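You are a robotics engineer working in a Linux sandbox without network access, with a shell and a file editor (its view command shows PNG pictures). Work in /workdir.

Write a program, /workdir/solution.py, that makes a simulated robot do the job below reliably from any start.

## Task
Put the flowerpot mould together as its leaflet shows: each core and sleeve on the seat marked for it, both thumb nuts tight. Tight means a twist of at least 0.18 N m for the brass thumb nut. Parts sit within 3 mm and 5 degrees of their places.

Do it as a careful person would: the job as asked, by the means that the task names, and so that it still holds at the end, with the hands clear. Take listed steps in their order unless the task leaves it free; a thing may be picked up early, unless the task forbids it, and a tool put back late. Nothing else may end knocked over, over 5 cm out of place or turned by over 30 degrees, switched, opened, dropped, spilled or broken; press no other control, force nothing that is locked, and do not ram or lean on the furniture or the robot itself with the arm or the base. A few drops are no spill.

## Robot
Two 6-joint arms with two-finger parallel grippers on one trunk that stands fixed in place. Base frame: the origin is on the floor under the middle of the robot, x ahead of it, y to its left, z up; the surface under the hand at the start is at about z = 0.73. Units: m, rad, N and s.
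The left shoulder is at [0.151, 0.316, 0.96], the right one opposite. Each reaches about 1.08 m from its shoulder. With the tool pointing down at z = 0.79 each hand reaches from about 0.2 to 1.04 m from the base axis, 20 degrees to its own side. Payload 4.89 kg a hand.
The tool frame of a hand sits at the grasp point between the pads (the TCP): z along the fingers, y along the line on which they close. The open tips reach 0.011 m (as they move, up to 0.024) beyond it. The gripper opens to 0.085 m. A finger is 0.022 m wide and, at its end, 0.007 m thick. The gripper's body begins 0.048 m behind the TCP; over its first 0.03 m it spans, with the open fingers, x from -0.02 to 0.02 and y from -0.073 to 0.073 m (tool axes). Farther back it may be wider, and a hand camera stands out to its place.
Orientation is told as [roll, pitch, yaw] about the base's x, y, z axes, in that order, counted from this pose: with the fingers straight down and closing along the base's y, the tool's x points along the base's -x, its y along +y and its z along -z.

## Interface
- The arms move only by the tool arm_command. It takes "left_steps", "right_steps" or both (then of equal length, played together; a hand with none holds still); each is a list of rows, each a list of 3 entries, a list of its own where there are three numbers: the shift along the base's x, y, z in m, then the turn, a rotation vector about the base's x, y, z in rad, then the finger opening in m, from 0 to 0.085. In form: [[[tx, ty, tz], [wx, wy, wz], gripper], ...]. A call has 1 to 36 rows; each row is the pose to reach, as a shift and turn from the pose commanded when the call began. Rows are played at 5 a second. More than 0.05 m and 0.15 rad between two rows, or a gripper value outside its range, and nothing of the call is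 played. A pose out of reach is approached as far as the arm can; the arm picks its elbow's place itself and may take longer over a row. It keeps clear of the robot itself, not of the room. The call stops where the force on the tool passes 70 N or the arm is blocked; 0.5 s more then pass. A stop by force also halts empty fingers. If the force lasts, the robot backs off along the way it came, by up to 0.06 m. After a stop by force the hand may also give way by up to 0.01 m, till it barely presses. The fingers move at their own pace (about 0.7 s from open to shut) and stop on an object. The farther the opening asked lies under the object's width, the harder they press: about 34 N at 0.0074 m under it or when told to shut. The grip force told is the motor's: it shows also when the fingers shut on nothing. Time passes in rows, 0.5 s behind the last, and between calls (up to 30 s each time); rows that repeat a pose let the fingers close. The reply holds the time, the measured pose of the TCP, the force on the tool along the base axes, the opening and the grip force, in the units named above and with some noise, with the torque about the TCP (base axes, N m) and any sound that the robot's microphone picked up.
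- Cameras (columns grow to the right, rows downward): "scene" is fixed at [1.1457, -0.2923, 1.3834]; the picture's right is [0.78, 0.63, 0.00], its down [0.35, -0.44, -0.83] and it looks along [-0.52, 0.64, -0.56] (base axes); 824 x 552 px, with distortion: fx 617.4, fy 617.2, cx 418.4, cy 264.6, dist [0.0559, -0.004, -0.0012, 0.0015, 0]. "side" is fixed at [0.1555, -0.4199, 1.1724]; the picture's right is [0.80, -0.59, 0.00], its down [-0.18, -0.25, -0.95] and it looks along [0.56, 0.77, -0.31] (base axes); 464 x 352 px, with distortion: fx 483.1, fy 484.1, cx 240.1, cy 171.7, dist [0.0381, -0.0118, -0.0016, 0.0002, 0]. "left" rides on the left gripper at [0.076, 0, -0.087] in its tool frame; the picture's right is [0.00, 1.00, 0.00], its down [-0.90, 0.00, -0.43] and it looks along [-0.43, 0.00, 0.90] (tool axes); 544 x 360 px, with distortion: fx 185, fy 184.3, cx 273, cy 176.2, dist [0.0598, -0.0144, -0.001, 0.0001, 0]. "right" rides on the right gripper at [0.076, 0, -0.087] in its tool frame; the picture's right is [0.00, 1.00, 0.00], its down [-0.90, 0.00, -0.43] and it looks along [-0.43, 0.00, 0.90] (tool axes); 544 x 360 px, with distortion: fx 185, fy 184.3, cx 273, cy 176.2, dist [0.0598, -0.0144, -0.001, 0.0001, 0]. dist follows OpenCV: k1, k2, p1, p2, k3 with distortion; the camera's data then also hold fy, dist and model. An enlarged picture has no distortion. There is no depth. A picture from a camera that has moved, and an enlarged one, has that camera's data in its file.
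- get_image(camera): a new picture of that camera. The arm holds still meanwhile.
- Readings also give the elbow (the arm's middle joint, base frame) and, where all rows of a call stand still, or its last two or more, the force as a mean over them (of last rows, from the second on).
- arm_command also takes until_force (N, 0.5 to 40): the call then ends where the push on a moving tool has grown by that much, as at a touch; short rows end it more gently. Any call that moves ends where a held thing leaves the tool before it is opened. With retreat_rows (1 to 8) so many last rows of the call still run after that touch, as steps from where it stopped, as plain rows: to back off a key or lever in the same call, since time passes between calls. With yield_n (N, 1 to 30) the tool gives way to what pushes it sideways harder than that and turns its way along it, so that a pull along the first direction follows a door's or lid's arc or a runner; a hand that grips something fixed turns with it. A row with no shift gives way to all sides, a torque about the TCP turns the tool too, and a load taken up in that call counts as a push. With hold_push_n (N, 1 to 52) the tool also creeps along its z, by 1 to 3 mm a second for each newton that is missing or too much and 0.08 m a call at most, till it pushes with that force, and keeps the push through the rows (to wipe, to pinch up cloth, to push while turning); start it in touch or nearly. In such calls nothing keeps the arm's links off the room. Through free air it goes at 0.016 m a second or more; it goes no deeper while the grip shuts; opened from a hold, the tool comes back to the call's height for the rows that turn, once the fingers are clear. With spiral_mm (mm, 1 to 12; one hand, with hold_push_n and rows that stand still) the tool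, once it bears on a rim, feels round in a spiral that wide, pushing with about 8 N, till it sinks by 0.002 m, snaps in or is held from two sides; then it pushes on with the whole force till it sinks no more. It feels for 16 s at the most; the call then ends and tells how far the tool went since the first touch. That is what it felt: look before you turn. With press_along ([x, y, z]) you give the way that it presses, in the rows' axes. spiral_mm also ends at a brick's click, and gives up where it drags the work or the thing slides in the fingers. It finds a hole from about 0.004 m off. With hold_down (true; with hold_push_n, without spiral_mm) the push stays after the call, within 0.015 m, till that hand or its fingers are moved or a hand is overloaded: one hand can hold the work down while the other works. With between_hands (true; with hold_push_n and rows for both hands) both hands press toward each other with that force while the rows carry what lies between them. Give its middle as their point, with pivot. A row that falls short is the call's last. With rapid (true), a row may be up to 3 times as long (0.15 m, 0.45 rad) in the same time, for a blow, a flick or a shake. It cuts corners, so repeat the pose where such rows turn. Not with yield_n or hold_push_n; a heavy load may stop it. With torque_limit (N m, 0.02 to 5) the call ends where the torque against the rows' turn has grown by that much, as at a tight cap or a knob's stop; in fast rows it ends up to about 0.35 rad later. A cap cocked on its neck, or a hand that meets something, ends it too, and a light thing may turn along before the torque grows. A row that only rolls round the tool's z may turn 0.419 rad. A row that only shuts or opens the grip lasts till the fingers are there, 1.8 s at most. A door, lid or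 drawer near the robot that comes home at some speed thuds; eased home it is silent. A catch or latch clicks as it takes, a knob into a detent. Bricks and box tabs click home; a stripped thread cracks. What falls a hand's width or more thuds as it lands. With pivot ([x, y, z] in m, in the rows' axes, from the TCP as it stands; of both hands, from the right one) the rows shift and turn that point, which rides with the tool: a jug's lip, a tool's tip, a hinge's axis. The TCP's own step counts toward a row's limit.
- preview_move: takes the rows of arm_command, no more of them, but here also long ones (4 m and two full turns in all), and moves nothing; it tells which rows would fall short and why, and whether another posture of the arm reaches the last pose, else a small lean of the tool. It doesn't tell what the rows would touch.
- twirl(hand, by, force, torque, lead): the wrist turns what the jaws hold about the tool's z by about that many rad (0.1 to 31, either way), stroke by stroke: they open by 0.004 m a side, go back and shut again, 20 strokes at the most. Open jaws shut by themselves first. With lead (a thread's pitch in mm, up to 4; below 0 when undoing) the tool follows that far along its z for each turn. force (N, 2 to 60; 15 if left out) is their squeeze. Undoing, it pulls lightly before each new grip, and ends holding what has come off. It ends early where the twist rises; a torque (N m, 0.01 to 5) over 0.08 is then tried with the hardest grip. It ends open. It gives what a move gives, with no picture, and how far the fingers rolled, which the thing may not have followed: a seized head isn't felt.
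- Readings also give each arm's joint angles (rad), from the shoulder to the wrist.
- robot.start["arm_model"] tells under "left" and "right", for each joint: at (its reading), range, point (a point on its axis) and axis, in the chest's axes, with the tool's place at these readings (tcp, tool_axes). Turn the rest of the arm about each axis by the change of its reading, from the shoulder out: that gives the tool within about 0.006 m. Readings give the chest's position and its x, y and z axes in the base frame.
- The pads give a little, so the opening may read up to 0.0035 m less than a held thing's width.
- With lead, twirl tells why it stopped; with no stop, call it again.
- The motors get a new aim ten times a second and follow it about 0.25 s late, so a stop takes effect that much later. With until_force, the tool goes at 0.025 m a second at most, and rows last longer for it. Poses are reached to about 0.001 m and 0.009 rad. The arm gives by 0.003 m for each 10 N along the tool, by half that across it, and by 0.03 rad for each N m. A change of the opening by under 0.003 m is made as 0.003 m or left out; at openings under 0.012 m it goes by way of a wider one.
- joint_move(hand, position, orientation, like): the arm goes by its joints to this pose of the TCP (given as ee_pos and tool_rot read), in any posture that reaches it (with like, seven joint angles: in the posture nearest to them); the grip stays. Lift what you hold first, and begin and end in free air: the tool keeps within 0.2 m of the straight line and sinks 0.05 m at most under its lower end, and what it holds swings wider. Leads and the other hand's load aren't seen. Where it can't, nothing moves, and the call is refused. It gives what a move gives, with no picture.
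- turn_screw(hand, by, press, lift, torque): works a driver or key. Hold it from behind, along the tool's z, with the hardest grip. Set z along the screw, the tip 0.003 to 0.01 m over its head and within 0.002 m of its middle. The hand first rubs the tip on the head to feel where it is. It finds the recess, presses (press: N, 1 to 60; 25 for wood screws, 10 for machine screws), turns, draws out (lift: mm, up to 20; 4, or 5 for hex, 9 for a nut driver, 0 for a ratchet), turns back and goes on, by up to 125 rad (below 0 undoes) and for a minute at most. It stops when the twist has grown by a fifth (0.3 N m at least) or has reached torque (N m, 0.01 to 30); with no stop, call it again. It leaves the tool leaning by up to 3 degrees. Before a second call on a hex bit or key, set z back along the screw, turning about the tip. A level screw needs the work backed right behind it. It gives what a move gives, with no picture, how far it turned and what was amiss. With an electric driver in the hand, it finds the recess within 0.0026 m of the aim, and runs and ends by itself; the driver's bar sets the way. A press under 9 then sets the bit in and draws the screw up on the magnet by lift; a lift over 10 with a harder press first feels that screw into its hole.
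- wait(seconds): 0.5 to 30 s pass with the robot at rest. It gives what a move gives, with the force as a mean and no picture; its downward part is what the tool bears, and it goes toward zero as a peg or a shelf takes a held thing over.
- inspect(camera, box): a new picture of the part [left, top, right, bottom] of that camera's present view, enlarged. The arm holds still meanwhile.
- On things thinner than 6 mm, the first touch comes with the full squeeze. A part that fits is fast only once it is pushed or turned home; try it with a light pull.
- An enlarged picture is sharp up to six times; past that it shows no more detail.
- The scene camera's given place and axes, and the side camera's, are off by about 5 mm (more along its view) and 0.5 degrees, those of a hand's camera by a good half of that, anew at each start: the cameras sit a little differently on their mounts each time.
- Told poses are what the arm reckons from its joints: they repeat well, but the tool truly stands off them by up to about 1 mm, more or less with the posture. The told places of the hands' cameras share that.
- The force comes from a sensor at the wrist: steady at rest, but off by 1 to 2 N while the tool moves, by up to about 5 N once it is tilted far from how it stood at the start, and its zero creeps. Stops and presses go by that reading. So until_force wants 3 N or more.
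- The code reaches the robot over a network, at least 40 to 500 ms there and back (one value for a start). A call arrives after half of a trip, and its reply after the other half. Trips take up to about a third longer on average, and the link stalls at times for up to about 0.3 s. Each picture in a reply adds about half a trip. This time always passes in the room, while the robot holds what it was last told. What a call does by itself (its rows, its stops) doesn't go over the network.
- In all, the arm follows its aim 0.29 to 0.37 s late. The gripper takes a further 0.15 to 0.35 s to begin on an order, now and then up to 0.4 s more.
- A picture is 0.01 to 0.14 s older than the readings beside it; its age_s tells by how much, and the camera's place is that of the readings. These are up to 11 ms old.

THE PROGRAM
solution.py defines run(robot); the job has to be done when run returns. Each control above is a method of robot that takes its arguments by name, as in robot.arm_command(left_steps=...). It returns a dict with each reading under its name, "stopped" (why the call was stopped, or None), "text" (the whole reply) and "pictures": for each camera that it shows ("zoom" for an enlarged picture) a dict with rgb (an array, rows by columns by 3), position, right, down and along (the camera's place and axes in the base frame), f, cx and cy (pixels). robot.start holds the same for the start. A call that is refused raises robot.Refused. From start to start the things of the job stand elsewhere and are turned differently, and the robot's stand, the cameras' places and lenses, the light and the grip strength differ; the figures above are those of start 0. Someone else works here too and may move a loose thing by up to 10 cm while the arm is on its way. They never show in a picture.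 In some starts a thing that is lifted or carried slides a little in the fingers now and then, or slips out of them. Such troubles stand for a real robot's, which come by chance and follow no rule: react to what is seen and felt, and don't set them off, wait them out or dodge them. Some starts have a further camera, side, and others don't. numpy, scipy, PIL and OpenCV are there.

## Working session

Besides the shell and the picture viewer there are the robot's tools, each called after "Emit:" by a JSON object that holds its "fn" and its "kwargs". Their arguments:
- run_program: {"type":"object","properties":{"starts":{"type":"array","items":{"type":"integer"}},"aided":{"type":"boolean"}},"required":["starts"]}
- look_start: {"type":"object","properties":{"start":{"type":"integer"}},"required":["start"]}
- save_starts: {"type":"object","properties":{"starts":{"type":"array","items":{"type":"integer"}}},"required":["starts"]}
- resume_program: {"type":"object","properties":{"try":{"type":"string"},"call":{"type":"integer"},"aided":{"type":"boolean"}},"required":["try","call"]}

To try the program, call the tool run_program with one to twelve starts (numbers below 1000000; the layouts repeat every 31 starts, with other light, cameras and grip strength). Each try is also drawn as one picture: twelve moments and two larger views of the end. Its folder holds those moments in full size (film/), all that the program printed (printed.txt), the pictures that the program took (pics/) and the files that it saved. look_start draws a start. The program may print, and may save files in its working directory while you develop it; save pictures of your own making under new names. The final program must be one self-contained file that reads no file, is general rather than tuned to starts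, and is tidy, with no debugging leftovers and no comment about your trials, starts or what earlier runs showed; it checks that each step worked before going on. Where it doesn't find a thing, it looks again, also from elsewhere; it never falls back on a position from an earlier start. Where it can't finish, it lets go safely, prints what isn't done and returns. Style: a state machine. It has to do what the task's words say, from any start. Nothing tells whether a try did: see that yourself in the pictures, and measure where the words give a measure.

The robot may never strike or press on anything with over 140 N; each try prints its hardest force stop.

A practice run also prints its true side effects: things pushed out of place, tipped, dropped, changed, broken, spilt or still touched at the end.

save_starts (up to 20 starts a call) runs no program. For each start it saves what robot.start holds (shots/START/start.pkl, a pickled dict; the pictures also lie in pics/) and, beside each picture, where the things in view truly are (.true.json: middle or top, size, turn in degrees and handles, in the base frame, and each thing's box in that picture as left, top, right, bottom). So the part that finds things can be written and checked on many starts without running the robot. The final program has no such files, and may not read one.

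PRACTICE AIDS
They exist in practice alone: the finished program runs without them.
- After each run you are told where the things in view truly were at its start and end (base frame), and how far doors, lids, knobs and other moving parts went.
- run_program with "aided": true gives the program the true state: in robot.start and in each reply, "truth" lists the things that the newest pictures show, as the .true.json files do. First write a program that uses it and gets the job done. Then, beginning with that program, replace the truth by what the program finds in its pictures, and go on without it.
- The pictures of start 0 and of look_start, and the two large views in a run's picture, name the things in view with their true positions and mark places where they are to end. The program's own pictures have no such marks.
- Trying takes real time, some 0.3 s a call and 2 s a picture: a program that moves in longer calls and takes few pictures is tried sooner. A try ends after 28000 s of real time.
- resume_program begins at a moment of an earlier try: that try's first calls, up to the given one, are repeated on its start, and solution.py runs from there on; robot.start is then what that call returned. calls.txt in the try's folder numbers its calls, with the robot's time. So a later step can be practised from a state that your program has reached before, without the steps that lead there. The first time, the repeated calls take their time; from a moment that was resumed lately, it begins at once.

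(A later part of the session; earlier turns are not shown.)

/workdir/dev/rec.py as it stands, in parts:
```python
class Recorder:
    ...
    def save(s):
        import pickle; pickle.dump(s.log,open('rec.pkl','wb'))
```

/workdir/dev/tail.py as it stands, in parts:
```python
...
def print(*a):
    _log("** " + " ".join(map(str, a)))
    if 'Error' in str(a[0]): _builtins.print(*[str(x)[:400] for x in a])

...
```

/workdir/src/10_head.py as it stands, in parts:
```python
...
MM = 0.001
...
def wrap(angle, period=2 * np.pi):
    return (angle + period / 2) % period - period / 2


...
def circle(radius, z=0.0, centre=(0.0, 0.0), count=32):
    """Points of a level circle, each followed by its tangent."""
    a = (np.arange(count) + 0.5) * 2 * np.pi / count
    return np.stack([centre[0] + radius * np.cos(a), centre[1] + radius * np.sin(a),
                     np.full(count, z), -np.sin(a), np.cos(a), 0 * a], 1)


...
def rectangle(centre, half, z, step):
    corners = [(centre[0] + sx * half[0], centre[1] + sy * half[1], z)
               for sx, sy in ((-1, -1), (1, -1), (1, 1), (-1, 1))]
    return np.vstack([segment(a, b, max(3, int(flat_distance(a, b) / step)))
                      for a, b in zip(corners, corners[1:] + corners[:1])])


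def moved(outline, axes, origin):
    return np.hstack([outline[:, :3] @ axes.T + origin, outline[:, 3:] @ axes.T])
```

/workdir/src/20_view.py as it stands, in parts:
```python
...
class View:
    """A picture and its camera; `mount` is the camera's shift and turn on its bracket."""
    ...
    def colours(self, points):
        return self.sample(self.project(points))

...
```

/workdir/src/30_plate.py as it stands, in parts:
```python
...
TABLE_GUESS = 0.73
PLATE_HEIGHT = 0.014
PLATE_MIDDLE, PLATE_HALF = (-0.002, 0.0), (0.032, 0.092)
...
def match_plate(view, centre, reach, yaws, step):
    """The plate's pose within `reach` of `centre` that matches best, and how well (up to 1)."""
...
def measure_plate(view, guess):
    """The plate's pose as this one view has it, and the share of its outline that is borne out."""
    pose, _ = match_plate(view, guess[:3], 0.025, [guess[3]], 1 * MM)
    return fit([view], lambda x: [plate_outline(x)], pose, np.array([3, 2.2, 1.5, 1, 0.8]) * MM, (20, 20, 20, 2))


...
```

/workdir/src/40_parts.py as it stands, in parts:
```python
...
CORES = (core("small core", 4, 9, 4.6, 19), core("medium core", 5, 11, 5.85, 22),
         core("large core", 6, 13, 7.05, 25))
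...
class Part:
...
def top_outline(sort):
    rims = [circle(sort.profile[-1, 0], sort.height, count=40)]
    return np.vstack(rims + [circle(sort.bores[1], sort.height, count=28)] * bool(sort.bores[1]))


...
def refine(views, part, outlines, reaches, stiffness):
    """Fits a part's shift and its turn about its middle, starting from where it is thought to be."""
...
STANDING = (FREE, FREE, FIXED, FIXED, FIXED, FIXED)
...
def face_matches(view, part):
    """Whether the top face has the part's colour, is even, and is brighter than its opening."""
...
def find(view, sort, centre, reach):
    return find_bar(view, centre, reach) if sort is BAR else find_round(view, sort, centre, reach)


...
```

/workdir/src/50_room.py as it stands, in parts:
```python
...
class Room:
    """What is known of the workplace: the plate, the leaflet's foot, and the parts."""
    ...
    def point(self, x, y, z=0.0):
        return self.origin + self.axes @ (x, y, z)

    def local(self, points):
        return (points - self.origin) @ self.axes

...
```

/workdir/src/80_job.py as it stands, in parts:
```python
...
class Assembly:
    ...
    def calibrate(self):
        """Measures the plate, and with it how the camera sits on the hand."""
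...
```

View /workdir/dev/m.png

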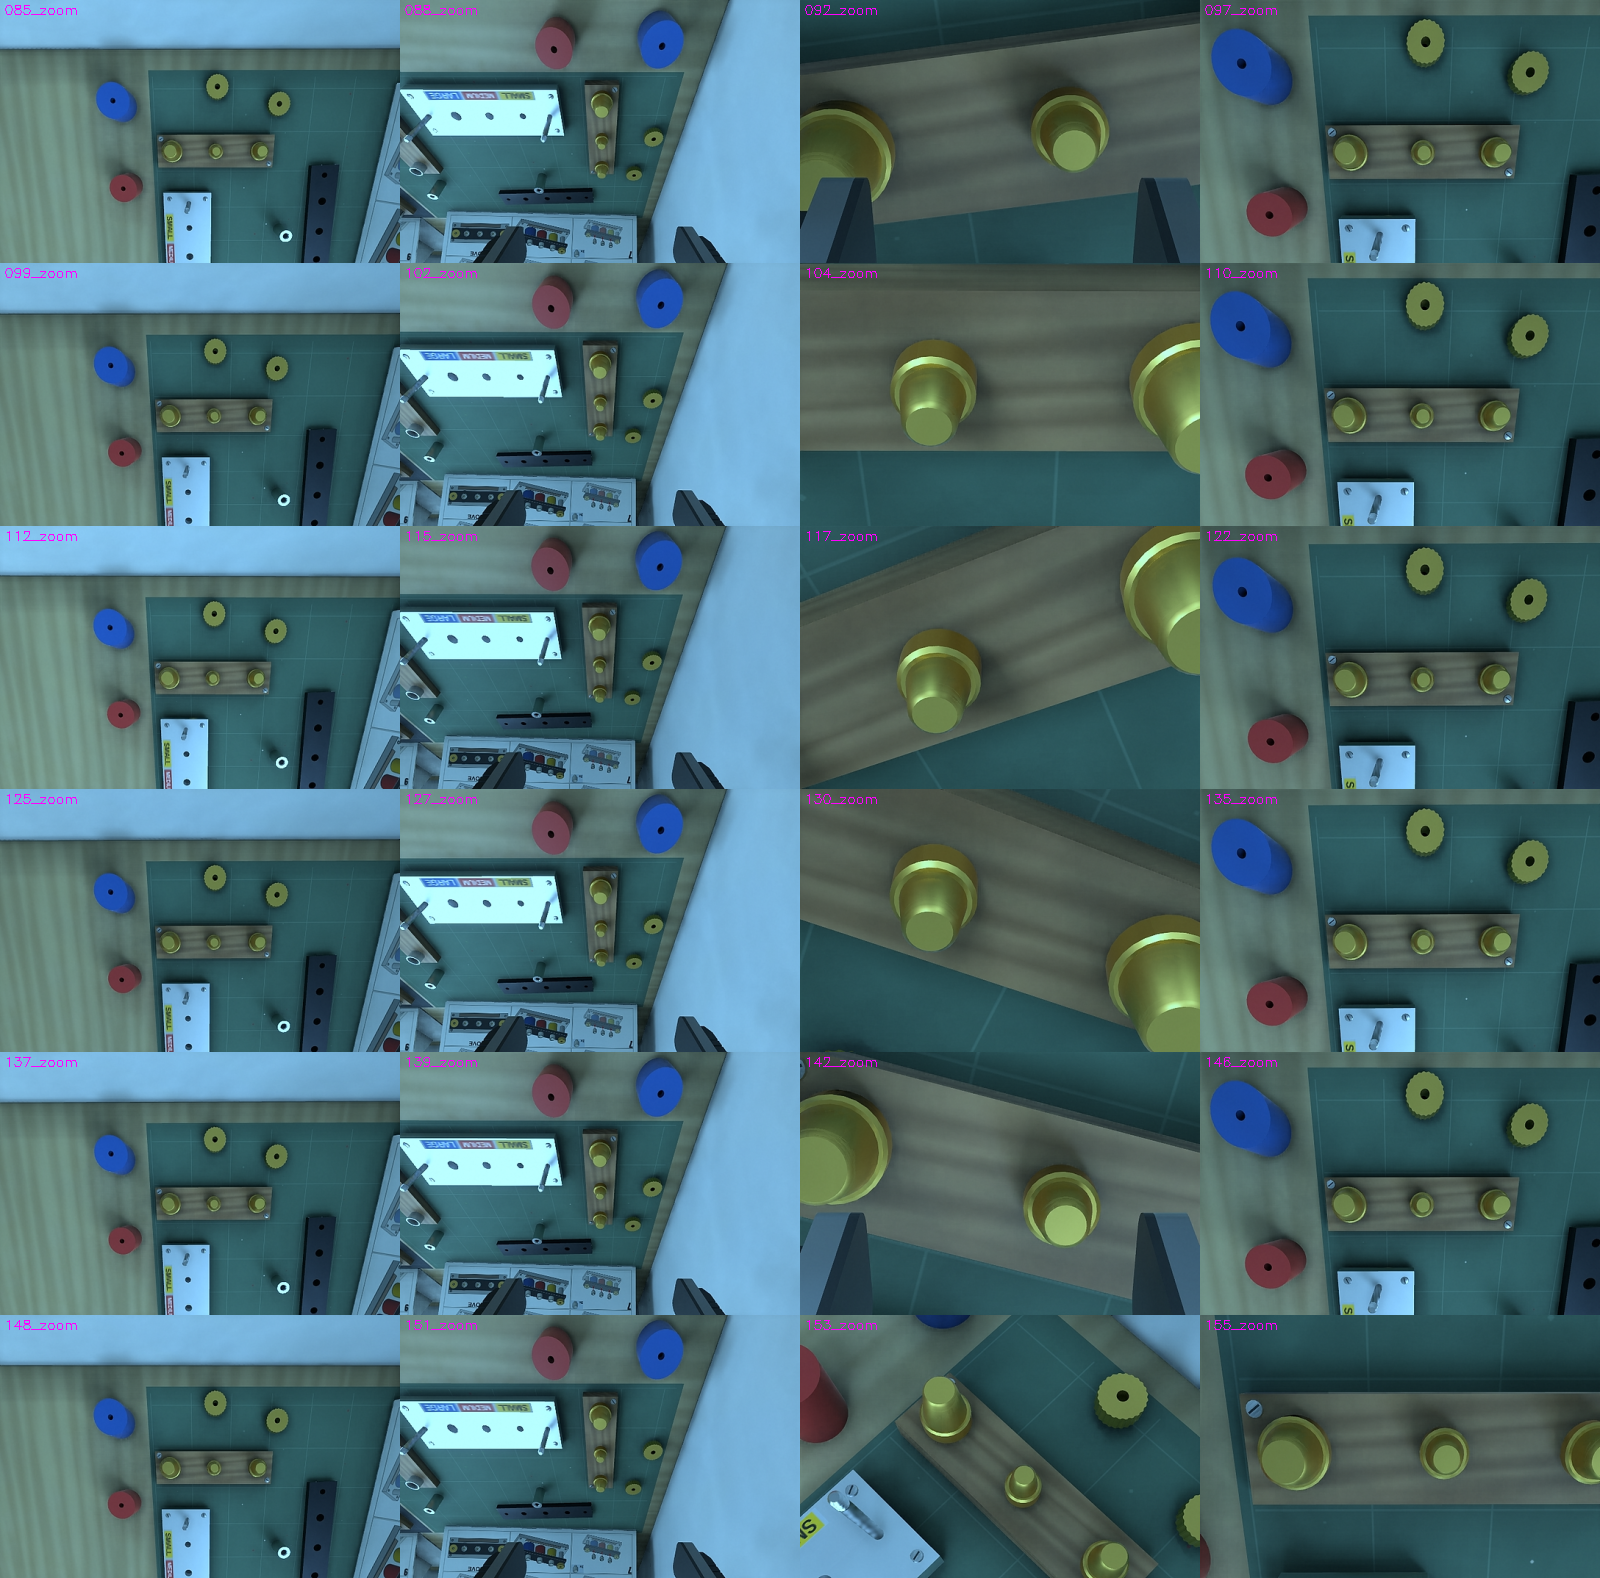

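```bash
cd /workdir && cat runs/029_start2342/pics/009_zoom.json; cat > dev/u1.py <<'EOF'
exec(open('/workdir/dev/lib.py').read())
import json
from PIL import Image
def pics(run):
    out=[]
    for f in sorted(glob.glob(f'/workdir/runs/{run}/pics/*_zoom.json'),key=lambda f:int(os.path.basename(f).split('_')[0])):
        out.append(f)
    return out
def load(f):
    d=json.load(open(f)); d=d.get('camera',d) if isinstance(d.get('camera'),dict) else d
    d['rgb']=np.array(Image.open(f[:-4]+'png').convert('RGB')); return d
BENCH_MIDDLE = np.array([0.59, 0.36, TABLE_GUESS + PLATE_HEIGHT])
def setup(run):
    fs=pics(run)
    v=View(load(fs[0]))
    guess,score=match_plate(v, BENCH_MIDDLE, 0.22, wrap(np.arange(60) * np.pi / 30), 3 * MM)
    p=measure_plate(v,guess)[0]
    views,poses=[],[]
    for f in fs[1:8]:
        v=View(load(f)); pose,s=measure_plate(v,p)
        if s>0.4: views.append(v); poses.append(pose)
    mount,plate,miss=calibrate(views,poses)
    return fs,mount,Room(plate),views,score,miss
if __name__=='__main__':
    np.set_printoptions(precision=3)
    fs,mount,room,views,score,miss=setup('029_start2342')
    print(mount,room.origin,score,miss)
    T={CORES[0]:(0.533,0.5),CORES[1]:(0.588,0.5),CORES[2]:(0.478,0.5)}
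    for n in ('082','085','088','097','099','102','155'):
        v=View(load(f'/workdir/runs/029_start2342/pics/{n}_zoom.json'),mount)
        for k,xy in T.items():
            p=Part(k,np.array([*xy,room.origin[2]-0.001]))
            s=refine([v],p,[top_outline(k)],(3,2,1.2,0.6),STANDING)
            ring=circle(k.profile[-1,0]/2,k.height); c=np.median(v.colours(moved(ring,s.axes,s.origin)[:,:3]),0)
            l=np.log(c+8)
            print(n,k.name,'support %.2f'%s.support,c.round(),'r/g %.2f g/b %.2f'%(l[0]-l[1],l[1]-l[2]),face_matches(v,s))
        for k in CORES:
            print('   found',k.name,[(np.round(p.origin[:2],3).tolist(),round(p.support,2)) for p in find(v,k,np.array([0.533,0.5,room.origin[2]-0.001]),0.1)])
EOF
python3 dev/u1.py
```

```text
{"position": [0.4988, 0.4052, 0.9662], "right": [0.0032, 1.0, 0.0003], "down": [0.9806, -0.0031, 0.1957], "along": [0.1957, -0.0002, -0.9806], "f": 525.7, "cx": 402.6, "cy": 290.7, "age_s": 0.119}[ 0.001 -0.     0.002  0.002 -0.001 -0.001] [0.499 0.356 0.744] 0.8531196117401123 0.17897019862242888
082 small core support 1.00 [113. 139.  80.] r/g -0.19 g/b 0.51 False
082 medium core support 0.90 [117. 145.  83.] r/g -0.20 g/b 0.51 False
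082 large core support 0.72 [104. 126.  73.] r/g -0.18 g/b 0.51 False
   found small core []
   found medium core []
   found large core []
085 small core support 1.00 [117. 143.  82.] r/g -0.19 g/b 0.51 False
085 medium core support 1.00 [120. 147.  85.] r/g -0.19 g/b 0.51 False
085 large core support 0.90 [110. 135.  78.] r/g -0.19 g/b 0.51 False
   found small core []
   found medium core []
   found large core []
088 small core support 1.00 [121. 147.  89.] r/g -0.19 g/b 0.47 False
088 medium core support 0.88 [108. 133.  79.] r/g -0.19 g/b 0.48 False
088 large core support 0.97 [127. 156.  92.] r/g -0.20 g/b 0.50 False
   found small core []
   found medium core []
   found large core [([0.518, 0.501], np.float64(0.8))]
097 small core support 1.00 [113. 139.  80.] r/g -0.19 g/b 0.51 False
097 medium core support 0.95 [118. 146.  84.] r/g -0.20 g/b 0.51 False
097 large core support 0.72 [104. 127.  73.] r/g -0.18 g/b 0.51 False
   found small core []
   found medium core []
   found large core []
099 small core support 1.00 [111. 136.  78.] r/g -0.19 g/b 0.51 False
099 medium core support 1.00 [114. 141.  81.] r/g -0.19 g/b 0.51 False
099 large core support 0.75 [105. 129.  74.] r/g -0.19 g/b 0.51 False
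   found small core []
   found medium core []
   found large core []
102 small core support 0.93 [117. 143.  85.] r/g -0.19 g/b 0.48 False
102 medium core support 0.90 [108. 132.  79.] r/g -0.19 g/b 0.48 False
102 large core support 1.00 [129. 159.  94.] r/g -0.19 g/b 0.49 False
   found small core [([0.52, 0.503], np.float64(0.65))]
   found medium core []
   found large core [([0.518, 0.501], np.float64(0.8))]
155 small core support 1.00 [118. 145.  84.] r/g -0.20 g/b 0.51 False
155 medium core support 0.28 [134. 163.  97.] r/g -0.19 g/b 0.49 False
155 large core support 0.95 [100. 122.  70.] r/g -0.18 g/b 0.51 False
   found small core []
   found medium core []
   found large core []
```

```bash
cd /workdir && ls shots | wc -l; ls shots | tr '\n' ' '; echo; for d in runs/*; do n=$(ls $d/pics 2>/dev/null | grep -c 'zoom.png'); echo -n "$(basename $d):$n "; done; nproc; df -h /workdir | tail -1; cat shots/0/pics/*left*.true.json | head -c 1500
```

```text
31
0 1 10 11 12 13 14 15 16 17 18 19 2 20 21 22 23 24 25 26 27 28 29 3 30 4 5 6 7 8 9 
002_start1:0 004_start1:14 005_start1:15 006_start1:25 007_start0:12 007_start10:12 007_start2:12 007_start3:12 007_start5:12 007_start9:12 008_start4:0 009_start16:43 009_start4:67 010_start4:36 011_start0:130 011_start1:58 011_start19:95 011_start22:95 011_start25:120 011_start29:106 011_start3:105 011_start5:125 012_start11:133 012_start13:133 012_start17:128 012_start2:126 012_start20:117 012_start27:122 012_start4:126 012_start7:106 013_start13:75 013_start2:42 014_start13:0 014_start2:0 014_start5:0 015_start19:0 015_start2:0 015_start5:0 016_start31:253 016_start34:204 016_start36:214 016_start50:186 016_start51:164 016_start53:160 016_start56:143 016_start59:155 017_start62:249 017_start65:126 017_start81:146 017_start82:148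 017_start87:142 017_start89:123 018_start62:8 019_start62:0 020_start62:0 021_start56:24 022_start50:62 023_start50:16 024_start1023:124 024_start1105:116 024_start1210:121 024_start1309:190 024_start1417:157 024_start1526:116 025_start1526:0 026_start1526:0 027_start1526:0 028_start1526:0 029_start2003:113 029_start2118:119 029_start2231:113 029_start2342:132 029_start2460:120 029_start2577:166 2
/dev/vda        252G  6.3G   75G   8% /
{"time_s": 0.0, "things": [{"name": "small brass core", "centre": [0.733, 0.45, 0.748], "size": [0.018, 0.018, 0.028], "yaw": -90.0, "tilt": 0, "foot_top_z": [0.734, 0.762], "box": [266, 253, 271, 262]}, {"name": "yellow mould sleeve", "centre": [0.915, 0.234, 0.747], "size": [0.03, 0.029, 0.034], "yaw": 130.0, "tilt": 0, "foot_top_z": [0.73, 0.764], "box": [202, 287, 214, 303]}, {"name": "white pouring cup", "centre": [0.678, 0.155, 0.745], "size": [0.018, 0.018, 0.023], "yaw": -90.0, "tilt": 0, "foot_top_z": [0.734, 0.757]}, {"name": "medium brass core", "centre": [0.788, 0.45, 0.749], "size": [0.022, 0.022, 0.031], "yaw": -90.0, "tilt": 0, "foot_top_z": [0.734, 0.765], "box": [265, 266, 271, 275]}, {"name": "red mould sleeve", "centre": [0.569, 0.302, 0.747], "size": [0.034, 0.032, 0.034], "yaw": -121.0, "tilt": 0, "foot_top_z": [0.73, 0.764], "box": [207, 207, 223, 225]}, {"name": "white pouring cup", "centre": [0.733, 0.155, 0.745], "size": [0.018, 0.018, 0.023], "yaw": -90.0, "tilt": 0, "foot_top_z": [0.734, 0.757]}, {"name": "large brass core", "centre": [0.678, 0.45, 0.751], "size": [0.026, 0.026, 0.034], "yaw": -90.0, "tilt": 0, "foot_top_z": [0.734, 0.768], "box": [264, 240, 272, 251]}, {"name": "blue mould sleeve", "centre": [0.847, 0.093, 0.747], "size": [0.038, 0.036, 0.034], "yaw": -160.0, "tilt": 0, "foot_top_z": [0.73, 0.764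]}, {"name": "white pouring cup", "centre": [0.788, 0.155, 0.745], "size": [0.018, 0.018, 0.023], "yaw": -90.0, "tilt": 0, "foot_top_z": [
```

```bash
cd /workdir && cat > dev/u2.py <<'EOF'
src=open('/workdir/dev/u1.py').read().split("if __name__")[0]; exec(src)
np.set_printoptions(precision=2)
def truth(start):
    th={}
    best=[]
    for f in glob.glob(f'/workdir/shots/{start%31}/pics/*.true.json'):
        t=json.load(open(f))['things']
        for x in t:
            if x['name'] in NM: th[(x['name'],tuple(x['centre']))]=x
    return list(th.values())
def lr(c):
    l=np.log(np.asarray(c)+8.0); return np.array([l[0]-l[1],l[1]-l[2]])
runs=[os.path.basename(d) for d in sorted(glob.glob('/workdir/runs/*')) if os.path.basename(d)[:3] in ('011','012','016','017','024','029')]
out={}
for run in runs:
    try: fs,mount,room,views,score,miss=setup(run)
    except Exception as e: print(run,'ERR',e); continue
    if miss>1: print(run,'miss',miss); continue
    start=int(run.split('start')[1])
    out[run]=dict(fs=fs,mount=mount,plate=np.append(room.origin,room.yaw),truth=truth(start),score=score,n=len(views))
    face=np.array([room.point(x,y) for x in np.arange(-0.015,0.026,0.004) for y in np.arange(-0.085,0.086,0.005)])
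    mat=moved(rectangle(PLATE_MIDDLE,(0.047,0.107),-PLATE_HEIGHT,4*MM),room.axes,room.origin)[:,:3]
    mat=mat[room.local(mat)[:,0]>0.04]
    P=np.array([np.median(v.colours(face),0) for v in views]); M=np.array([np.median(v.colours(mat),0) for v in views])
    print(run,len(views),'score %.2f'%score,'plate',np.median(P,0).round(),np.median([lr(p) for p in P],0),np.ptp([lr(p) for p in P],axis=0),'mat',np.median(M,0).round(),np.median([lr(p) for p in M],0),np.ptp([lr(p) for p in M],axis=0),flush=True)
pickle.dump(out,open('/workdir/dev/setups.pkl','wb'))
EOF
time python3 dev/u2.py
```

```text
011_start0 7 score 0.79 plate [184. 189. 195.] [-0.03 -0.03] [0.   0.02] mat [77. 99. 85.] [-0.22  0.13] [0.03 0.02]
011_start1 7 score 0.86 plate [143. 147. 149.] [-0.03 -0.02] [0.   0.02] mat [59. 75. 65.] [-0.22  0.13] [0.02 0.02]
011_start19 7 score 0.87 plate [149. 147. 144.] [0.01 0.02] [0.01 0.02] mat [56. 69. 56.] [-0.17  0.17] [0.06 0.03]
011_start22 7 score 0.83 plate [134. 137. 137.] [-0.02  0.  ] [0.01 0.03] mat [56. 72. 60.] [-0.22  0.16] [0.03 0.02]
011_start25 7 score 0.78 plate [136. 138. 137.] [-0.01  0.01] [0.   0.01] mat [53. 66. 56.] [-0.21  0.15] [0.02 0.04]
011_start29 7 score 0.87 plate [170. 170. 167.] [0.   0.02] [0.01 0.02] mat [64. 79. 66.] [-0.19  0.18] [0.01 0.02]
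011_start3 7 score 0.85 plate [163. 168. 175.] [-0.03 -0.04] [0.01 0.02] mat [65. 83. 73.] [-0.22  0.12] [0.02 0.03]
011_start5 7 score 0.83 plate [163. 165. 169.] [-0.02 -0.02] [0.01 0.02] mat [62. 80. 68.] [-0.22  0.14] [0.01 0.01]
012_start11 7 score 0.88 plate [167. 171. 171.] [-0.03  0.  ] [0.01 0.02] mat [63. 81. 68.] [-0.23  0.17] [0.02 0.03]
012_start13 7 score 0.88 plate [142. 147. 152.] [-0.03 -0.03] [0.01 0.02] mat [57. 74. 65.] [-0.23  0.12] [0.02 0.02]
012_start17 7 score 0.87 plate [136. 144. 148.] [-0.05 -0.02] [0.   0.01] mat [57. 76. 65.] [-0.25  0.14] [0.02 0.03]
012_start2 7 score 0.88 plate [158. 161. 165.] [-0.02 -0.02] [0.01 0.02] mat [59. 74. 64.] [-0.21  0.13] [0.01 0.01]
012_start20 7 score 0.85 plate [165. 171. 176.] [-0.03 -0.04] [0.01 0.02] mat [70. 90. 79.] [-0.23  0.12] [0.01 0.03]
012_start27 7 score 0.82 plate [156. 160. 161.] [-0.02 -0.  ] [0.   0.01] mat [63. 81. 67.] [-0.22  0.16] [0.01 0.01]
012_start4 7 score 0.83 plate [134. 145. 152.] [-0.07 -0.04] [0.01 0.02] mat [49. 67. 59.] [-0.27  0.11] [0.02 0.01]
012_start7 7 score 0.79 plate [161. 167. 170.] [-0.04 -0.01] [0.01 0.02] mat [67. 87. 74.] [-0.24  0.14] [0.01 0.02]
016_start31 7 score 0.80 plate [157. 159. 159.] [-0.01 -0.01] [0.   0.02] mat [65. 82. 69.] [-0.21  0.16] [0.02 0.02]
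016_start34 7 score 0.82 plate [163. 168. 165.] [-0.02  0.01] [0.01 0.02] mat [68. 86. 72.] [-0.21  0.16] [0.02 0.03]
016_start36 7 score 0.83 plate [152. 160. 160.] [-0.04 -0.01] [0.   0.03] mat [61. 80. 67.] [-0.24  0.16] [0.02 0.03]
016_start50 7 score 0.85 plate [142. 150. 158.] [-0.06 -0.05] [0.01 0.02] mat [55. 72. 65.] [-0.26  0.1 ] [0.07 0.07]
016_start51 7 score 0.84 plate [160. 169. 174.] [-0.05 -0.03] [0.01 0.02] mat [66. 87. 76.] [-0.25  0.11] [0.02 0.02]
016_start53 7 score 0.83 plate [141. 146. 152.] [-0.04 -0.03] [0.02 0.01] mat [59. 76. 67.] [-0.24  0.12] [0.01 0.02]
016_start56 7 score 0.82 plate [178. 172. 168.] [0.04 0.03] [0.01 0.02] mat [69. 81. 67.] [-0.15  0.18] [0.02 0.02]
016_start59 7 score 0.82 plate [137. 143. 147.] [-0.04 -0.02] [0.   0.02] mat [56. 74. 62.] [-0.24  0.15] [0.03 0.03]
017_start62 7 score 0.77 plate [133. 135. 133.] [-0.01  0.02] [0.   0.02] mat [52. 67. 54.] [-0.21  0.19] [0.02 0.01]
017_start65 7 score 0.85 plate [160. 160. 158.] [-0.01  0.01] [0.   0.02] mat [62. 76. 63.] [-0.19  0.18] [0.02 0.02]
017_start81 7 score 0.87 plate [173. 177. 179.] [-0.02 -0.01] [0.01 0.02] mat [68. 86. 74.] [-0.21  0.14] [0.03 0.03]
017_start82 7 score 0.88 plate [174. 176. 178.] [-0.01 -0.02] [0.01 0.01] mat [72. 92. 78.] [-0.2   0.14] [0.02 0.02]
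017_start87 7 score 0.83 plate [136. 144. 144.] [-0.04 -0.02] [0.01 0.02] mat [55. 72. 63.] [-0.24  0.12] [0.02 0.04]
017_start89 7 score 0.81 plate [174. 176. 174.] [-0.01  0.  ] [0.01 0.02] mat [75. 94. 80.] [-0.2   0.16] [0.01 0.02]
024_start1023 7 score 0.81 plate [132. 137. 139.] [-0.03 -0.02] [0.01 0.01] mat [52. 67. 57.] [-0.23  0.13] [0.03 0.02]
024_start1105 7 score 0.86 plate [191. 182. 178.] [0.04 0.03] [0.01 0.02] mat [82. 96. 78.] [-0.15  0.19] [0.01 0.02]
024_start1210 7 score 0.88 plate [163. 173. 180.] [-0.06 -0.04] [0.01 0.02] mat [66. 87. 78.] [-0.25  0.11] [0.04 0.03]
024_start1309 7 score 0.81 plate [177. 183. 189.] [-0.04 -0.03] [0.01 0.02] mat [70. 90. 79.] [-0.23  0.12] [0.03 0.03]
024_start1417 7 score 0.83 plate [174. 178. 183.] [-0.02 -0.02] [0.01 0.02] mat [69. 88. 76.] [-0.22  0.13] [0.03 0.03]
024_start1526 7 score 0.80 plate [144. 147. 148.] [-0.02 -0.  ] [0.01 0.02] mat [50. 65. 54.] [-0.21  0.15] [0.02 0.02]
029_start2003 7 score 0.88 plate [183. 189. 194.] [-0.03 -0.02] [0.01 0.02] mat [75. 97. 83.] [-0.23  0.14] [0.05 0.04]
029_start2118 7 score 0.84 plate [158. 157. 154.] [0.   0.02] [0.   0.02] mat [60. 76. 61.] [-0.19  0.19] [0.03 0.03]
029_start2231 7 score 0.84 plate [172. 173. 176.] [-0.01 -0.01] [0.01 0.02] mat [68. 86. 74.] [-0.21  0.15] [0.02 0.03]
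029_start2342 7 score 0.85 plate [123. 185. 233.] [-0.39 -0.21] [0.01 0.02] mat [ 49.  97. 103.] [-0.6  -0.06] [0.01 0.02]
029_start2460 7 score 0.86 plate [146. 153. 159.] [-0.04 -0.03] [0.01 0.02] mat [55. 72. 62.] [-0.24  0.13] [0.01 0.03]
029_start2577 7 score 0.83 plate [156. 159. 162.] [-0.02 -0.02] [0.   0.02] mat [66. 85. 72.] [-0.22  0.14] [0.03 0.03]
real	1m9.126s
user	1m8.414s
sys	0m0.305s
```

Emit:
{"fn": "save_starts", "kwargs": {"starts": [2342,3001,3002,3003,3004,3005,3006,3007,3008,3009,3010,3011,3012,3013,3014,3015,3016,3017,3018,3019]}}

```text
shots/2342: start.pkl, pics/000_scene.true.json, pics/000_right.true.json, pics/000_left.true.json, pics/000_side.true.json
shots/3001: start.pkl, pics/000_scene.true.json, pics/000_right.true.json, pics/000_left.true.json, pics/000_side.true.json
shots/3002: start.pkl, pics/000_scene.true.json, pics/000_right.true.json, pics/000_left.true.json, pics/000_side.true.json
shots/3003: start.pkl, pics/000_scene.true.json, pics/000_right.true.json, pics/000_left.true.json, pics/000_side.true.json
shots/3004: start.pkl, pics/000_scene.true.json, pics/000_right.true.json, pics/000_left.true.json, pics/000_side.true.json
shots/3005: start.pkl, pics/000_scene.true.json, pics/000_right.true.json, pics/000_left.true.json, pics/000_side.true.json
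shots/3006: start.pkl, pics/000_scene.true.json, pics/000_right.true.json, pics/000_left.true.json, pics/000_side.true.json
shots/3007: start.pkl, pics/000_scene.true.json, pics/000_right.true.json, pics/000_left.true.json, pics/000_side.true.json
shots/3008: start.pkl, pics/000_scene.true.json, pics/000_right.true.json, pics/000_left.true.json, pics/000_side.true.json
shots/3009: start.pkl, pics/000_scene.true.json, pics/000_right.true.json, pics/000_left.true.json, pics/000_side.true.json
shots/3010: start.pkl, pics/000_scene.true.json, pics/000_right.true.json, pics/000_left.true.json, pics/000_side.true.json
shots/3011: start.pkl, pics/000_scene.true.json, pics/000_right.true.json, pics/000_left.true.json, pics/000_side.true.json
shots/3012: start.pkl, pics/000_scene.true.json, pics/000_right.true.json, pics/000_left.true.json, pics/000_side.true.json
shots/3013: start.pkl, pics/000_scene.true.json, pics/000_right.true.json, pics/000_left.true.json, pics/000_side.true.json
shots/3014: start.pkl, pics/000_scene.true.json, pics/000_right.true.json, pics/000_left.true.json, pics/000_side.true.json
shots/3015: start.pkl, pics/000_scene.true.json, pics/000_right.true.json, pics/000_left.true.json, pics/000_side.true.json
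shots/3016: start.pkl, pics/000_scene.true.json, pics/000_right.true.json, pics/000_left.true.json, pics/000_side.true.json
shots/3017: start.pkl, pics/000_scene.true.json, pics/000_right.true.json, pics/000_left.true.json, pics/000_side.true.json
shots/3018: start.pkl, pics/000_scene.true.json, pics/000_right.true.json, pics/000_left.true.json, pics/000_side.true.json
shots/3019: start.pkl, pics/000_scene.true.json, pics/000_right.true.json, pics/000_left.true.json, pics/000_side.true.json
```

Emit:
{"fn": "save_starts", "kwargs": {"starts": [3020,3021,3022,3023,3024,3025,3026,3027,3028,3029,3030,3031,3032,3033,3034,3035,3036,3037,3038,3039]}}

```text
shots/3020: start.pkl, pics/000_scene.true.json, pics/000_right.true.json, pics/000_left.true.json, pics/000_side.true.json
shots/3021: start.pkl, pics/000_scene.true.json, pics/000_right.true.json, pics/000_left.true.json, pics/000_side.true.json
shots/3022: start.pkl, pics/000_scene.true.json, pics/000_right.true.json, pics/000_left.true.json, pics/000_side.true.json
shots/3023: start.pkl, pics/000_scene.true.json, pics/000_right.true.json, pics/000_left.true.json, pics/000_side.true.json
shots/3024: start.pkl, pics/000_scene.true.json, pics/000_right.true.json, pics/000_left.true.json, pics/000_side.true.json
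shots/3025: start.pkl, pics/000_scene.true.json, pics/000_right.true.json, pics/000_left.true.json, pics/000_side.true.json
shots/3026: start.pkl, pics/000_scene.true.json, pics/000_right.true.json, pics/000_left.true.json, pics/000_side.true.json
shots/3027: start.pkl, pics/000_scene.true.json, pics/000_right.true.json, pics/000_left.true.json, pics/000_side.true.json
shots/3028: start.pkl, pics/000_scene.true.json, pics/000_right.true.json, pics/000_left.true.json, pics/000_side.true.json
shots/3029: start.pkl, pics/000_scene.true.json, pics/000_right.true.json, pics/000_left.true.json, pics/000_side.true.json
shots/3030: start.pkl, pics/000_scene.true.json, pics/000_right.true.json, pics/000_left.true.json, pics/000_side.true.json
shots/3031: start.pkl, pics/000_scene.true.json, pics/000_right.true.json, pics/000_left.true.json, pics/000_side.true.json
shots/3032: start.pkl, pics/000_scene.true.json, pics/000_right.true.json, pics/000_left.true.json, pics/000_side.true.json
shots/3033: start.pkl, pics/000_scene.true.json, pics/000_right.true.json, pics/000_left.true.json, pics/000_side.true.json
shots/3034: start.pkl, pics/000_scene.true.json, pics/000_right.true.json, pics/000_left.true.json, pics/000_side.true.json
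shots/3035: start.pkl, pics/000_scene.true.json, pics/000_right.true.json, pics/000_left.true.json, pics/000_side.true.json
shots/3036: start.pkl, pics/000_scene.true.json, pics/000_right.true.json, pics/000_left.true.json, pics/000_side.true.json
shots/3037: start.pkl, pics/000_scene.true.json, pics/000_right.true.json, pics/000_left.true.json, pics/000_side.true.json
shots/3038: start.pkl, pics/000_scene.true.json, pics/000_right.true.json, pics/000_left.true.json, pics/000_side.true.json
shots/3039: start.pkl, pics/000_scene.true.json, pics/000_right.true.json, pics/000_left.true.json, pics/000_side.true.json
```

Emit:
{"fn": "save_starts", "kwargs": {"starts": [3040,3041,3042,3043,3044,3045,3046,3047,3048,3049,3050,3051,3052,3053,3054,3055,3056,3057,3058,3059]}}

```text
shots/3040: start.pkl, pics/000_scene.true.json, pics/000_right.true.json, pics/000_left.true.json, pics/000_side.true.json
shots/3041: start.pkl, pics/000_scene.true.json, pics/000_right.true.json, pics/000_left.true.json, pics/000_side.true.json
shots/3042: start.pkl, pics/000_scene.true.json, pics/000_right.true.json, pics/000_left.true.json, pics/000_side.true.json
shots/3043: start.pkl, pics/000_scene.true.json, pics/000_right.true.json, pics/000_left.true.json, pics/000_side.true.json
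shots/3044: start.pkl, pics/000_scene.true.json, pics/000_right.true.json, pics/000_left.true.json, pics/000_side.true.json
shots/3045: start.pkl, pics/000_scene.true.json, pics/000_right.true.json, pics/000_left.true.json, pics/000_side.true.json
shots/3046: start.pkl, pics/000_scene.true.json, pics/000_right.true.json, pics/000_left.true.json, pics/000_side.true.json
shots/3047: start.pkl, pics/000_scene.true.json, pics/000_right.true.json, pics/000_left.true.json, pics/000_side.true.json
shots/3048: start.pkl, pics/000_scene.true.json, pics/000_right.true.json, pics/000_left.true.json, pics/000_side.true.json
shots/3049: start.pkl, pics/000_scene.true.json, pics/000_right.true.json, pics/000_left.true.json, pics/000_side.true.json
shots/3050: start.pkl, pics/000_scene.true.json, pics/000_right.true.json, pics/000_left.true.json, pics/000_side.true.json
shots/3051: start.pkl, pics/000_scene.true.json, pics/000_right.true.json, pics/000_left.true.json, pics/000_side.true.json
shots/3052: start.pkl, pics/000_scene.true.json, pics/000_right.true.json, pics/000_left.true.json, pics/000_side.true.json
shots/3053: start.pkl, pics/000_scene.true.json, pics/000_right.true.json, pics/000_left.true.json, pics/000_side.true.json
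shots/3054: start.pkl, pics/000_scene.true.json, pics/000_right.true.json, pics/000_left.true.json, pics/000_side.true.json
shots/3055: start.pkl, pics/000_scene.true.json, pics/000_right.true.json, pics/000_left.true.json, pics/000_side.true.json
shots/3056: start.pkl, pics/000_scene.true.json, pics/000_right.true.json, pics/000_left.true.json, pics/000_side.true.json
shots/3057: start.pkl, pics/000_scene.true.json, pics/000_right.true.json, pics/000_left.true.json, pics/000_side.true.json
shots/3058: start.pkl, pics/000_scene.true.json, pics/000_right.true.json, pics/000_left.true.json, pics/000_side.true.json
shots/3059: start.pkl, pics/000_scene.true.json, pics/000_right.true.json, pics/000_left.true.json, pics/000_side.true.json
```

Emit:
{"fn": "save_starts", "kwargs": {"starts": [3060,3061,3062,3063,3064,3065,3066,3067,3068,3069,3070,3071,3072,3073,3074,3075,3076,3077,3078,3079]}}

```text
shots/3060: start.pkl, pics/000_scene.true.json, pics/000_right.true.json, pics/000_left.true.json, pics/000_side.true.json
shots/3061: start.pkl, pics/000_scene.true.json, pics/000_right.true.json, pics/000_left.true.json, pics/000_side.true.json
shots/3062: start.pkl, pics/000_scene.true.json, pics/000_right.true.json, pics/000_left.true.json, pics/000_side.true.json
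shots/3063: start.pkl, pics/000_scene.true.json, pics/000_right.true.json, pics/000_left.true.json, pics/000_side.true.json
shots/3064: start.pkl, pics/000_scene.true.json, pics/000_right.true.json, pics/000_left.true.json, pics/000_side.true.json
shots/3065: start.pkl, pics/000_scene.true.json, pics/000_right.true.json, pics/000_left.true.json, pics/000_side.true.json
shots/3066: start.pkl, pics/000_scene.true.json, pics/000_right.true.json, pics/000_left.true.json, pics/000_side.true.json
shots/3067: start.pkl, pics/000_scene.true.json, pics/000_right.true.json, pics/000_left.true.json, pics/000_side.true.json
shots/3068: start.pkl, pics/000_scene.true.json, pics/000_right.true.json, pics/000_left.true.json, pics/000_side.true.json
shots/3069: start.pkl, pics/000_scene.true.json, pics/000_right.true.json, pics/000_left.true.json, pics/000_side.true.json
shots/3070: start.pkl, pics/000_scene.true.json, pics/000_right.true.json, pics/000_left.true.json, pics/000_side.true.json
shots/3071: start.pkl, pics/000_scene.true.json, pics/000_right.true.json, pics/000_left.true.json, pics/000_side.true.json
shots/3072: start.pkl, pics/000_scene.true.json, pics/000_right.true.json, pics/000_left.true.json, pics/000_side.true.json
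shots/3073: start.pkl, pics/000_scene.true.json, pics/000_right.true.json, pics/000_left.true.json, pics/000_side.true.json
shots/3074: start.pkl, pics/000_scene.true.json, pics/000_right.true.json, pics/000_left.true.json, pics/000_side.true.json
shots/3075: start.pkl, pics/000_scene.true.json, pics/000_right.true.json, pics/000_left.true.json, pics/000_side.true.json
shots/3076: start.pkl, pics/000_scene.true.json, pics/000_right.true.json, pics/000_left.true.json, pics/000_side.true.json
shots/3077: start.pkl, pics/000_scene.true.json, pics/000_right.true.json, pics/000_left.true.json, pics/000_side.true.json
shots/3078: start.pkl, pics/000_scene.true.json, pics/000_right.true.json, pics/000_left.true.json, pics/000_side.true.json
shots/3079: start.pkl, pics/000_scene.true.json, pics/000_right.true.json, pics/000_left.true.json, pics/000_side.true.json
```

Emit:
{"fn": "save_starts", "kwargs": {"starts": [3080,3081,3082,3083,3084,3085,3086,3087,3088,3089,3090,3091,3092,3093,3094,3095,3096,3097,3098,3099]}}

```text
shots/3080: start.pkl, pics/000_scene.true.json, pics/000_right.true.json, pics/000_left.true.json, pics/000_side.true.json
shots/3081: start.pkl, pics/000_scene.true.json, pics/000_right.true.json, pics/000_left.true.json, pics/000_side.true.json
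shots/3082: start.pkl, pics/000_scene.true.json, pics/000_right.true.json, pics/000_left.true.json, pics/000_side.true.json
shots/3083: start.pkl, pics/000_scene.true.json, pics/000_right.true.json, pics/000_left.true.json, pics/000_side.true.json
shots/3084: start.pkl, pics/000_scene.true.json, pics/000_right.true.json, pics/000_left.true.json, pics/000_side.true.json
shots/3085: start.pkl, pics/000_scene.true.json, pics/000_right.true.json, pics/000_left.true.json, pics/000_side.true.json
shots/3086: start.pkl, pics/000_scene.true.json, pics/000_right.true.json, pics/000_left.true.json, pics/000_side.true.json
shots/3087: start.pkl, pics/000_scene.true.json, pics/000_right.true.json, pics/000_left.true.json, pics/000_side.true.json
shots/3088: start.pkl, pics/000_scene.true.json, pics/000_right.true.json, pics/000_left.true.json, pics/000_side.true.json
shots/3089: start.pkl, pics/000_scene.true.json, pics/000_right.true.json, pics/000_left.true.json, pics/000_side.true.json
shots/3090: start.pkl, pics/000_scene.true.json, pics/000_right.true.json, pics/000_left.true.json, pics/000_side.true.json
shots/3091: start.pkl, pics/000_scene.true.json, pics/000_right.true.json, pics/000_left.true.json, pics/000_side.true.json
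shots/3092: start.pkl, pics/000_scene.true.json, pics/000_right.true.json, pics/000_left.true.json, pics/000_side.true.json
shots/3093: start.pkl, pics/000_scene.true.json, pics/000_right.true.json, pics/000_left.true.json, pics/000_side.true.json
shots/3094: start.pkl, pics/000_scene.true.json, pics/000_right.true.json, pics/000_left.true.json, pics/000_side.true.json
shots/3095: start.pkl, pics/000_scene.true.json, pics/000_right.true.json, pics/000_left.true.json, pics/000_side.true.json
shots/3096: start.pkl, pics/000_scene.true.json, pics/000_right.true.json, pics/000_left.true.json, pics/000_side.true.json
shots/3097: start.pkl, pics/000_scene.true.json, pics/000_right.true.json, pics/000_left.true.json, pics/000_side.true.json
shots/3098: start.pkl, pics/000_scene.true.json, pics/000_right.true.json, pics/000_left.true.json, pics/000_side.true.json
shots/3099: start.pkl, pics/000_scene.true.json, pics/000_right.true.json, pics/000_left.true.json, pics/000_side.true.json
```

```bash
cd /workdir && cat > dev/u3.py <<'EOF'
import glob,pickle,numpy as np,cv2,os,sys
rows=[]
for d in sorted(glob.glob('/workdir/shots/*'),key=lambda d:int(os.path.basename(d))):
    s=pickle.load(open(d+'/start.pkl','rb')); r=[int(os.path.basename(d))]
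    for cam in ('left','right','scene'):
        im=s['pictures'][cam]['rgb'].astype(np.float32)
        m=im.reshape(-1,3).mean(0); l=np.log(m+8); g=im.mean(2)
        hp=g-cv2.GaussianBlur(g,(0,0),1.5)
        r+=[m.mean(),l[0]-l[1],l[1]-l[2],np.median(np.abs(hp)),np.percentile(np.abs(hp),99),(g>250).mean()*100]
    rows.append(r)
R=np.array(rows); np.save('/workdir/dev/stats.npy',R)
med=np.median(R,0); mad=1.48*np.median(np.abs(R-med),0)+1e-3
np.set_printoptions(suppress=True,linewidth=220,precision=2)
print(len(R)); print('med',med[1:]); print('mad',mad[1:])
for r in R:
    z=np.abs(r-med)/mad; z[[0,6,12,18]]=0
    if z.max()>3.5: print(int(r[0]),r[1:])
EOF
python3 dev/u3.py
```

```text
131
med [107.22   0.02   0.08   1.04  29.32   0.11 104.29   0.04   0.14   1.46  33.49   0.08 116.57  -0.01   0.06   1.03  34.74   0.26]
mad [10.43  0.03  0.03  0.38  7.89  0.16 11.96  0.04  0.04  0.45  9.69  0.12  9.68  0.04  0.03  0.4   6.96  0.39]
12 [167.64   0.03   0.09   0.75  37.37  28.13 131.74   0.03   0.16   1.89  51.24   0.5  125.57   0.05   0.11   0.75  40.46   0.  ]
2342 [127.14  -0.35  -0.1    0.75  50.3    0.   110.88   0.05   0.14   1.78  34.55   0.   126.85  -0.03   0.06   0.74  42.32   0.8 ]
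```

```bash
cd /workdir && python3 - <<'EOF'
import numpy as np,pickle,cv2
R=np.load('dev/stats.npy'); np.set_printoptions(suppress=True,linewidth=220,precision=2)
names=['mean','rg','gb','noise','sharp','sat']
for c,cam in enumerate(('left','right','scene')):
    for k,n in enumerate(names):
        col=R[:,1+6*c+k]; o=np.argsort(col)
        print(cam,n,[(int(R[i,0]),round(col[i],2)) for i in o[:3]],'...',[(int(R[i,0]),round(col[i],2)) for i in o[-3:]]) if cam!='right' or n in('mean','rg') else None
ims=[]
for s in R[:,0].astype(int):
    im=pickle.load(open(f'shots/{s}/start.pkl','rb'))['pictures']['left']['rgb'][:,:,::-1]
    im=cv2.resize(im,(160,106),interpolation=cv2.INTER_AREA); cv2.putText(im,str(s),(2,12),0,0.4,(255,0,255),1); ims.append(im)
while len(ims)%11: ims.append(0*ims[0])
cv2.imwrite('dev/m.png',np.vstack([np.hstack(ims[j:j+11]) for j in range(0,len(ims),11)]))
EOF
```

```text
left mean [(3091, np.float64(84.14)), (3046, np.float64(84.77)), (3035, np.float64(89.21))] ... [(3008, np.float64(137.46)), (3063, np.float64(140.55)), (12, np.float64(167.64))]
left rg [(2342, np.float64(-0.35)), (3023, np.float64(-0.06)), (3041, np.float64(-0.04))] ... [(3047, np.float64(0.1)), (3072, np.float64(0.1)), (3051, np.float64(0.11))]
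left gb [(2342, np.float64(-0.1)), (3058, np.float64(0.01)), (8, np.float64(0.02))] ... [(3064, np.float64(0.14)), (3009, np.float64(0.14)), (3080, np.float64(0.15))]
left noise [(3084, np.float64(0.65)), (3090, np.float64(0.67)), (3056, np.float64(0.68))] ... [(3083, np.float64(1.87)), (16, np.float64(1.9)), (0, np.float64(1.9))]
left sharp [(3001, np.float64(16.7)), (3033, np.float64(17.63)), (8, np.float64(17.66))] ... [(6, np.float64(47.0)), (3043, np.float64(50.26)), (2342, np.float64(50.3))]
left sat [(1, np.float64(0.0)), (6, np.float64(0.0)), (5, np.float64(0.0))] ... [(3051, np.float64(0.73)), (3008, np.float64(0.92)), (12, np.float64(28.13))]
right mean [(3083, np.float64(77.05)), (3084, np.float64(85.85)), (3033, np.float64(87.15))] ... [(12, np.float64(131.74)), (3092, np.float64(131.95)), (3050, np.float64(138.39))]
right rg [(3027, np.float64(-0.07)), (1, np.float64(-0.05)), (16, np.float64(-0.04))] ... [(3007, np.float64(0.11)), (0, np.float64(0.13)), (3087, np.float64(0.14))]
scene mean [(13, np.float64(92.43)), (3054, np.float64(93.64)), (9, np.float64(95.09))] ... [(3019, np.float64(137.04)), (3015, np.float64(138.58)), (21, np.float64(141.08))]
scene rg [(3099, np.float64(-0.12)), (3018, np.float64(-0.09)), (3003, np.float64(-0.09))] ... [(12, np.float64(0.05)), (3031, np.float64(0.06)), (3029, np.float64(0.09))]
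scene gb [(3099, np.float64(-0.02)), (3055, np.float64(-0.02)), (8, np.float64(-0.01))] ... [(3044, np.float64(0.13)), (3061, np.float64(0.13)), (3029, np.float64(0.15))]
scene noise [(3099, np.float64(0.6)), (3055, np.float64(0.61)), (3086, np.float64(0.63))] ... [(3026, np.float64(1.92)), (3064, np.float64(1.93)), (1, np.float64(1.98))]
scene sharp [(22, np.float64(22.64)), (3008, np.float64(23.79)), (9, np.float64(24.24))] ... [(3026, np.float64(49.16)), (21, np.float64(50.34)), (3067, np.float64(55.86))]
scene sat [(2, np.float64(0.0)), (14, np.float64(0.0)), (10, np.float64(0.0))] ... [(3046, np.float64(4.46)), (3067, np.float64(5.02)), (3097, np.float64(5.38))]
```

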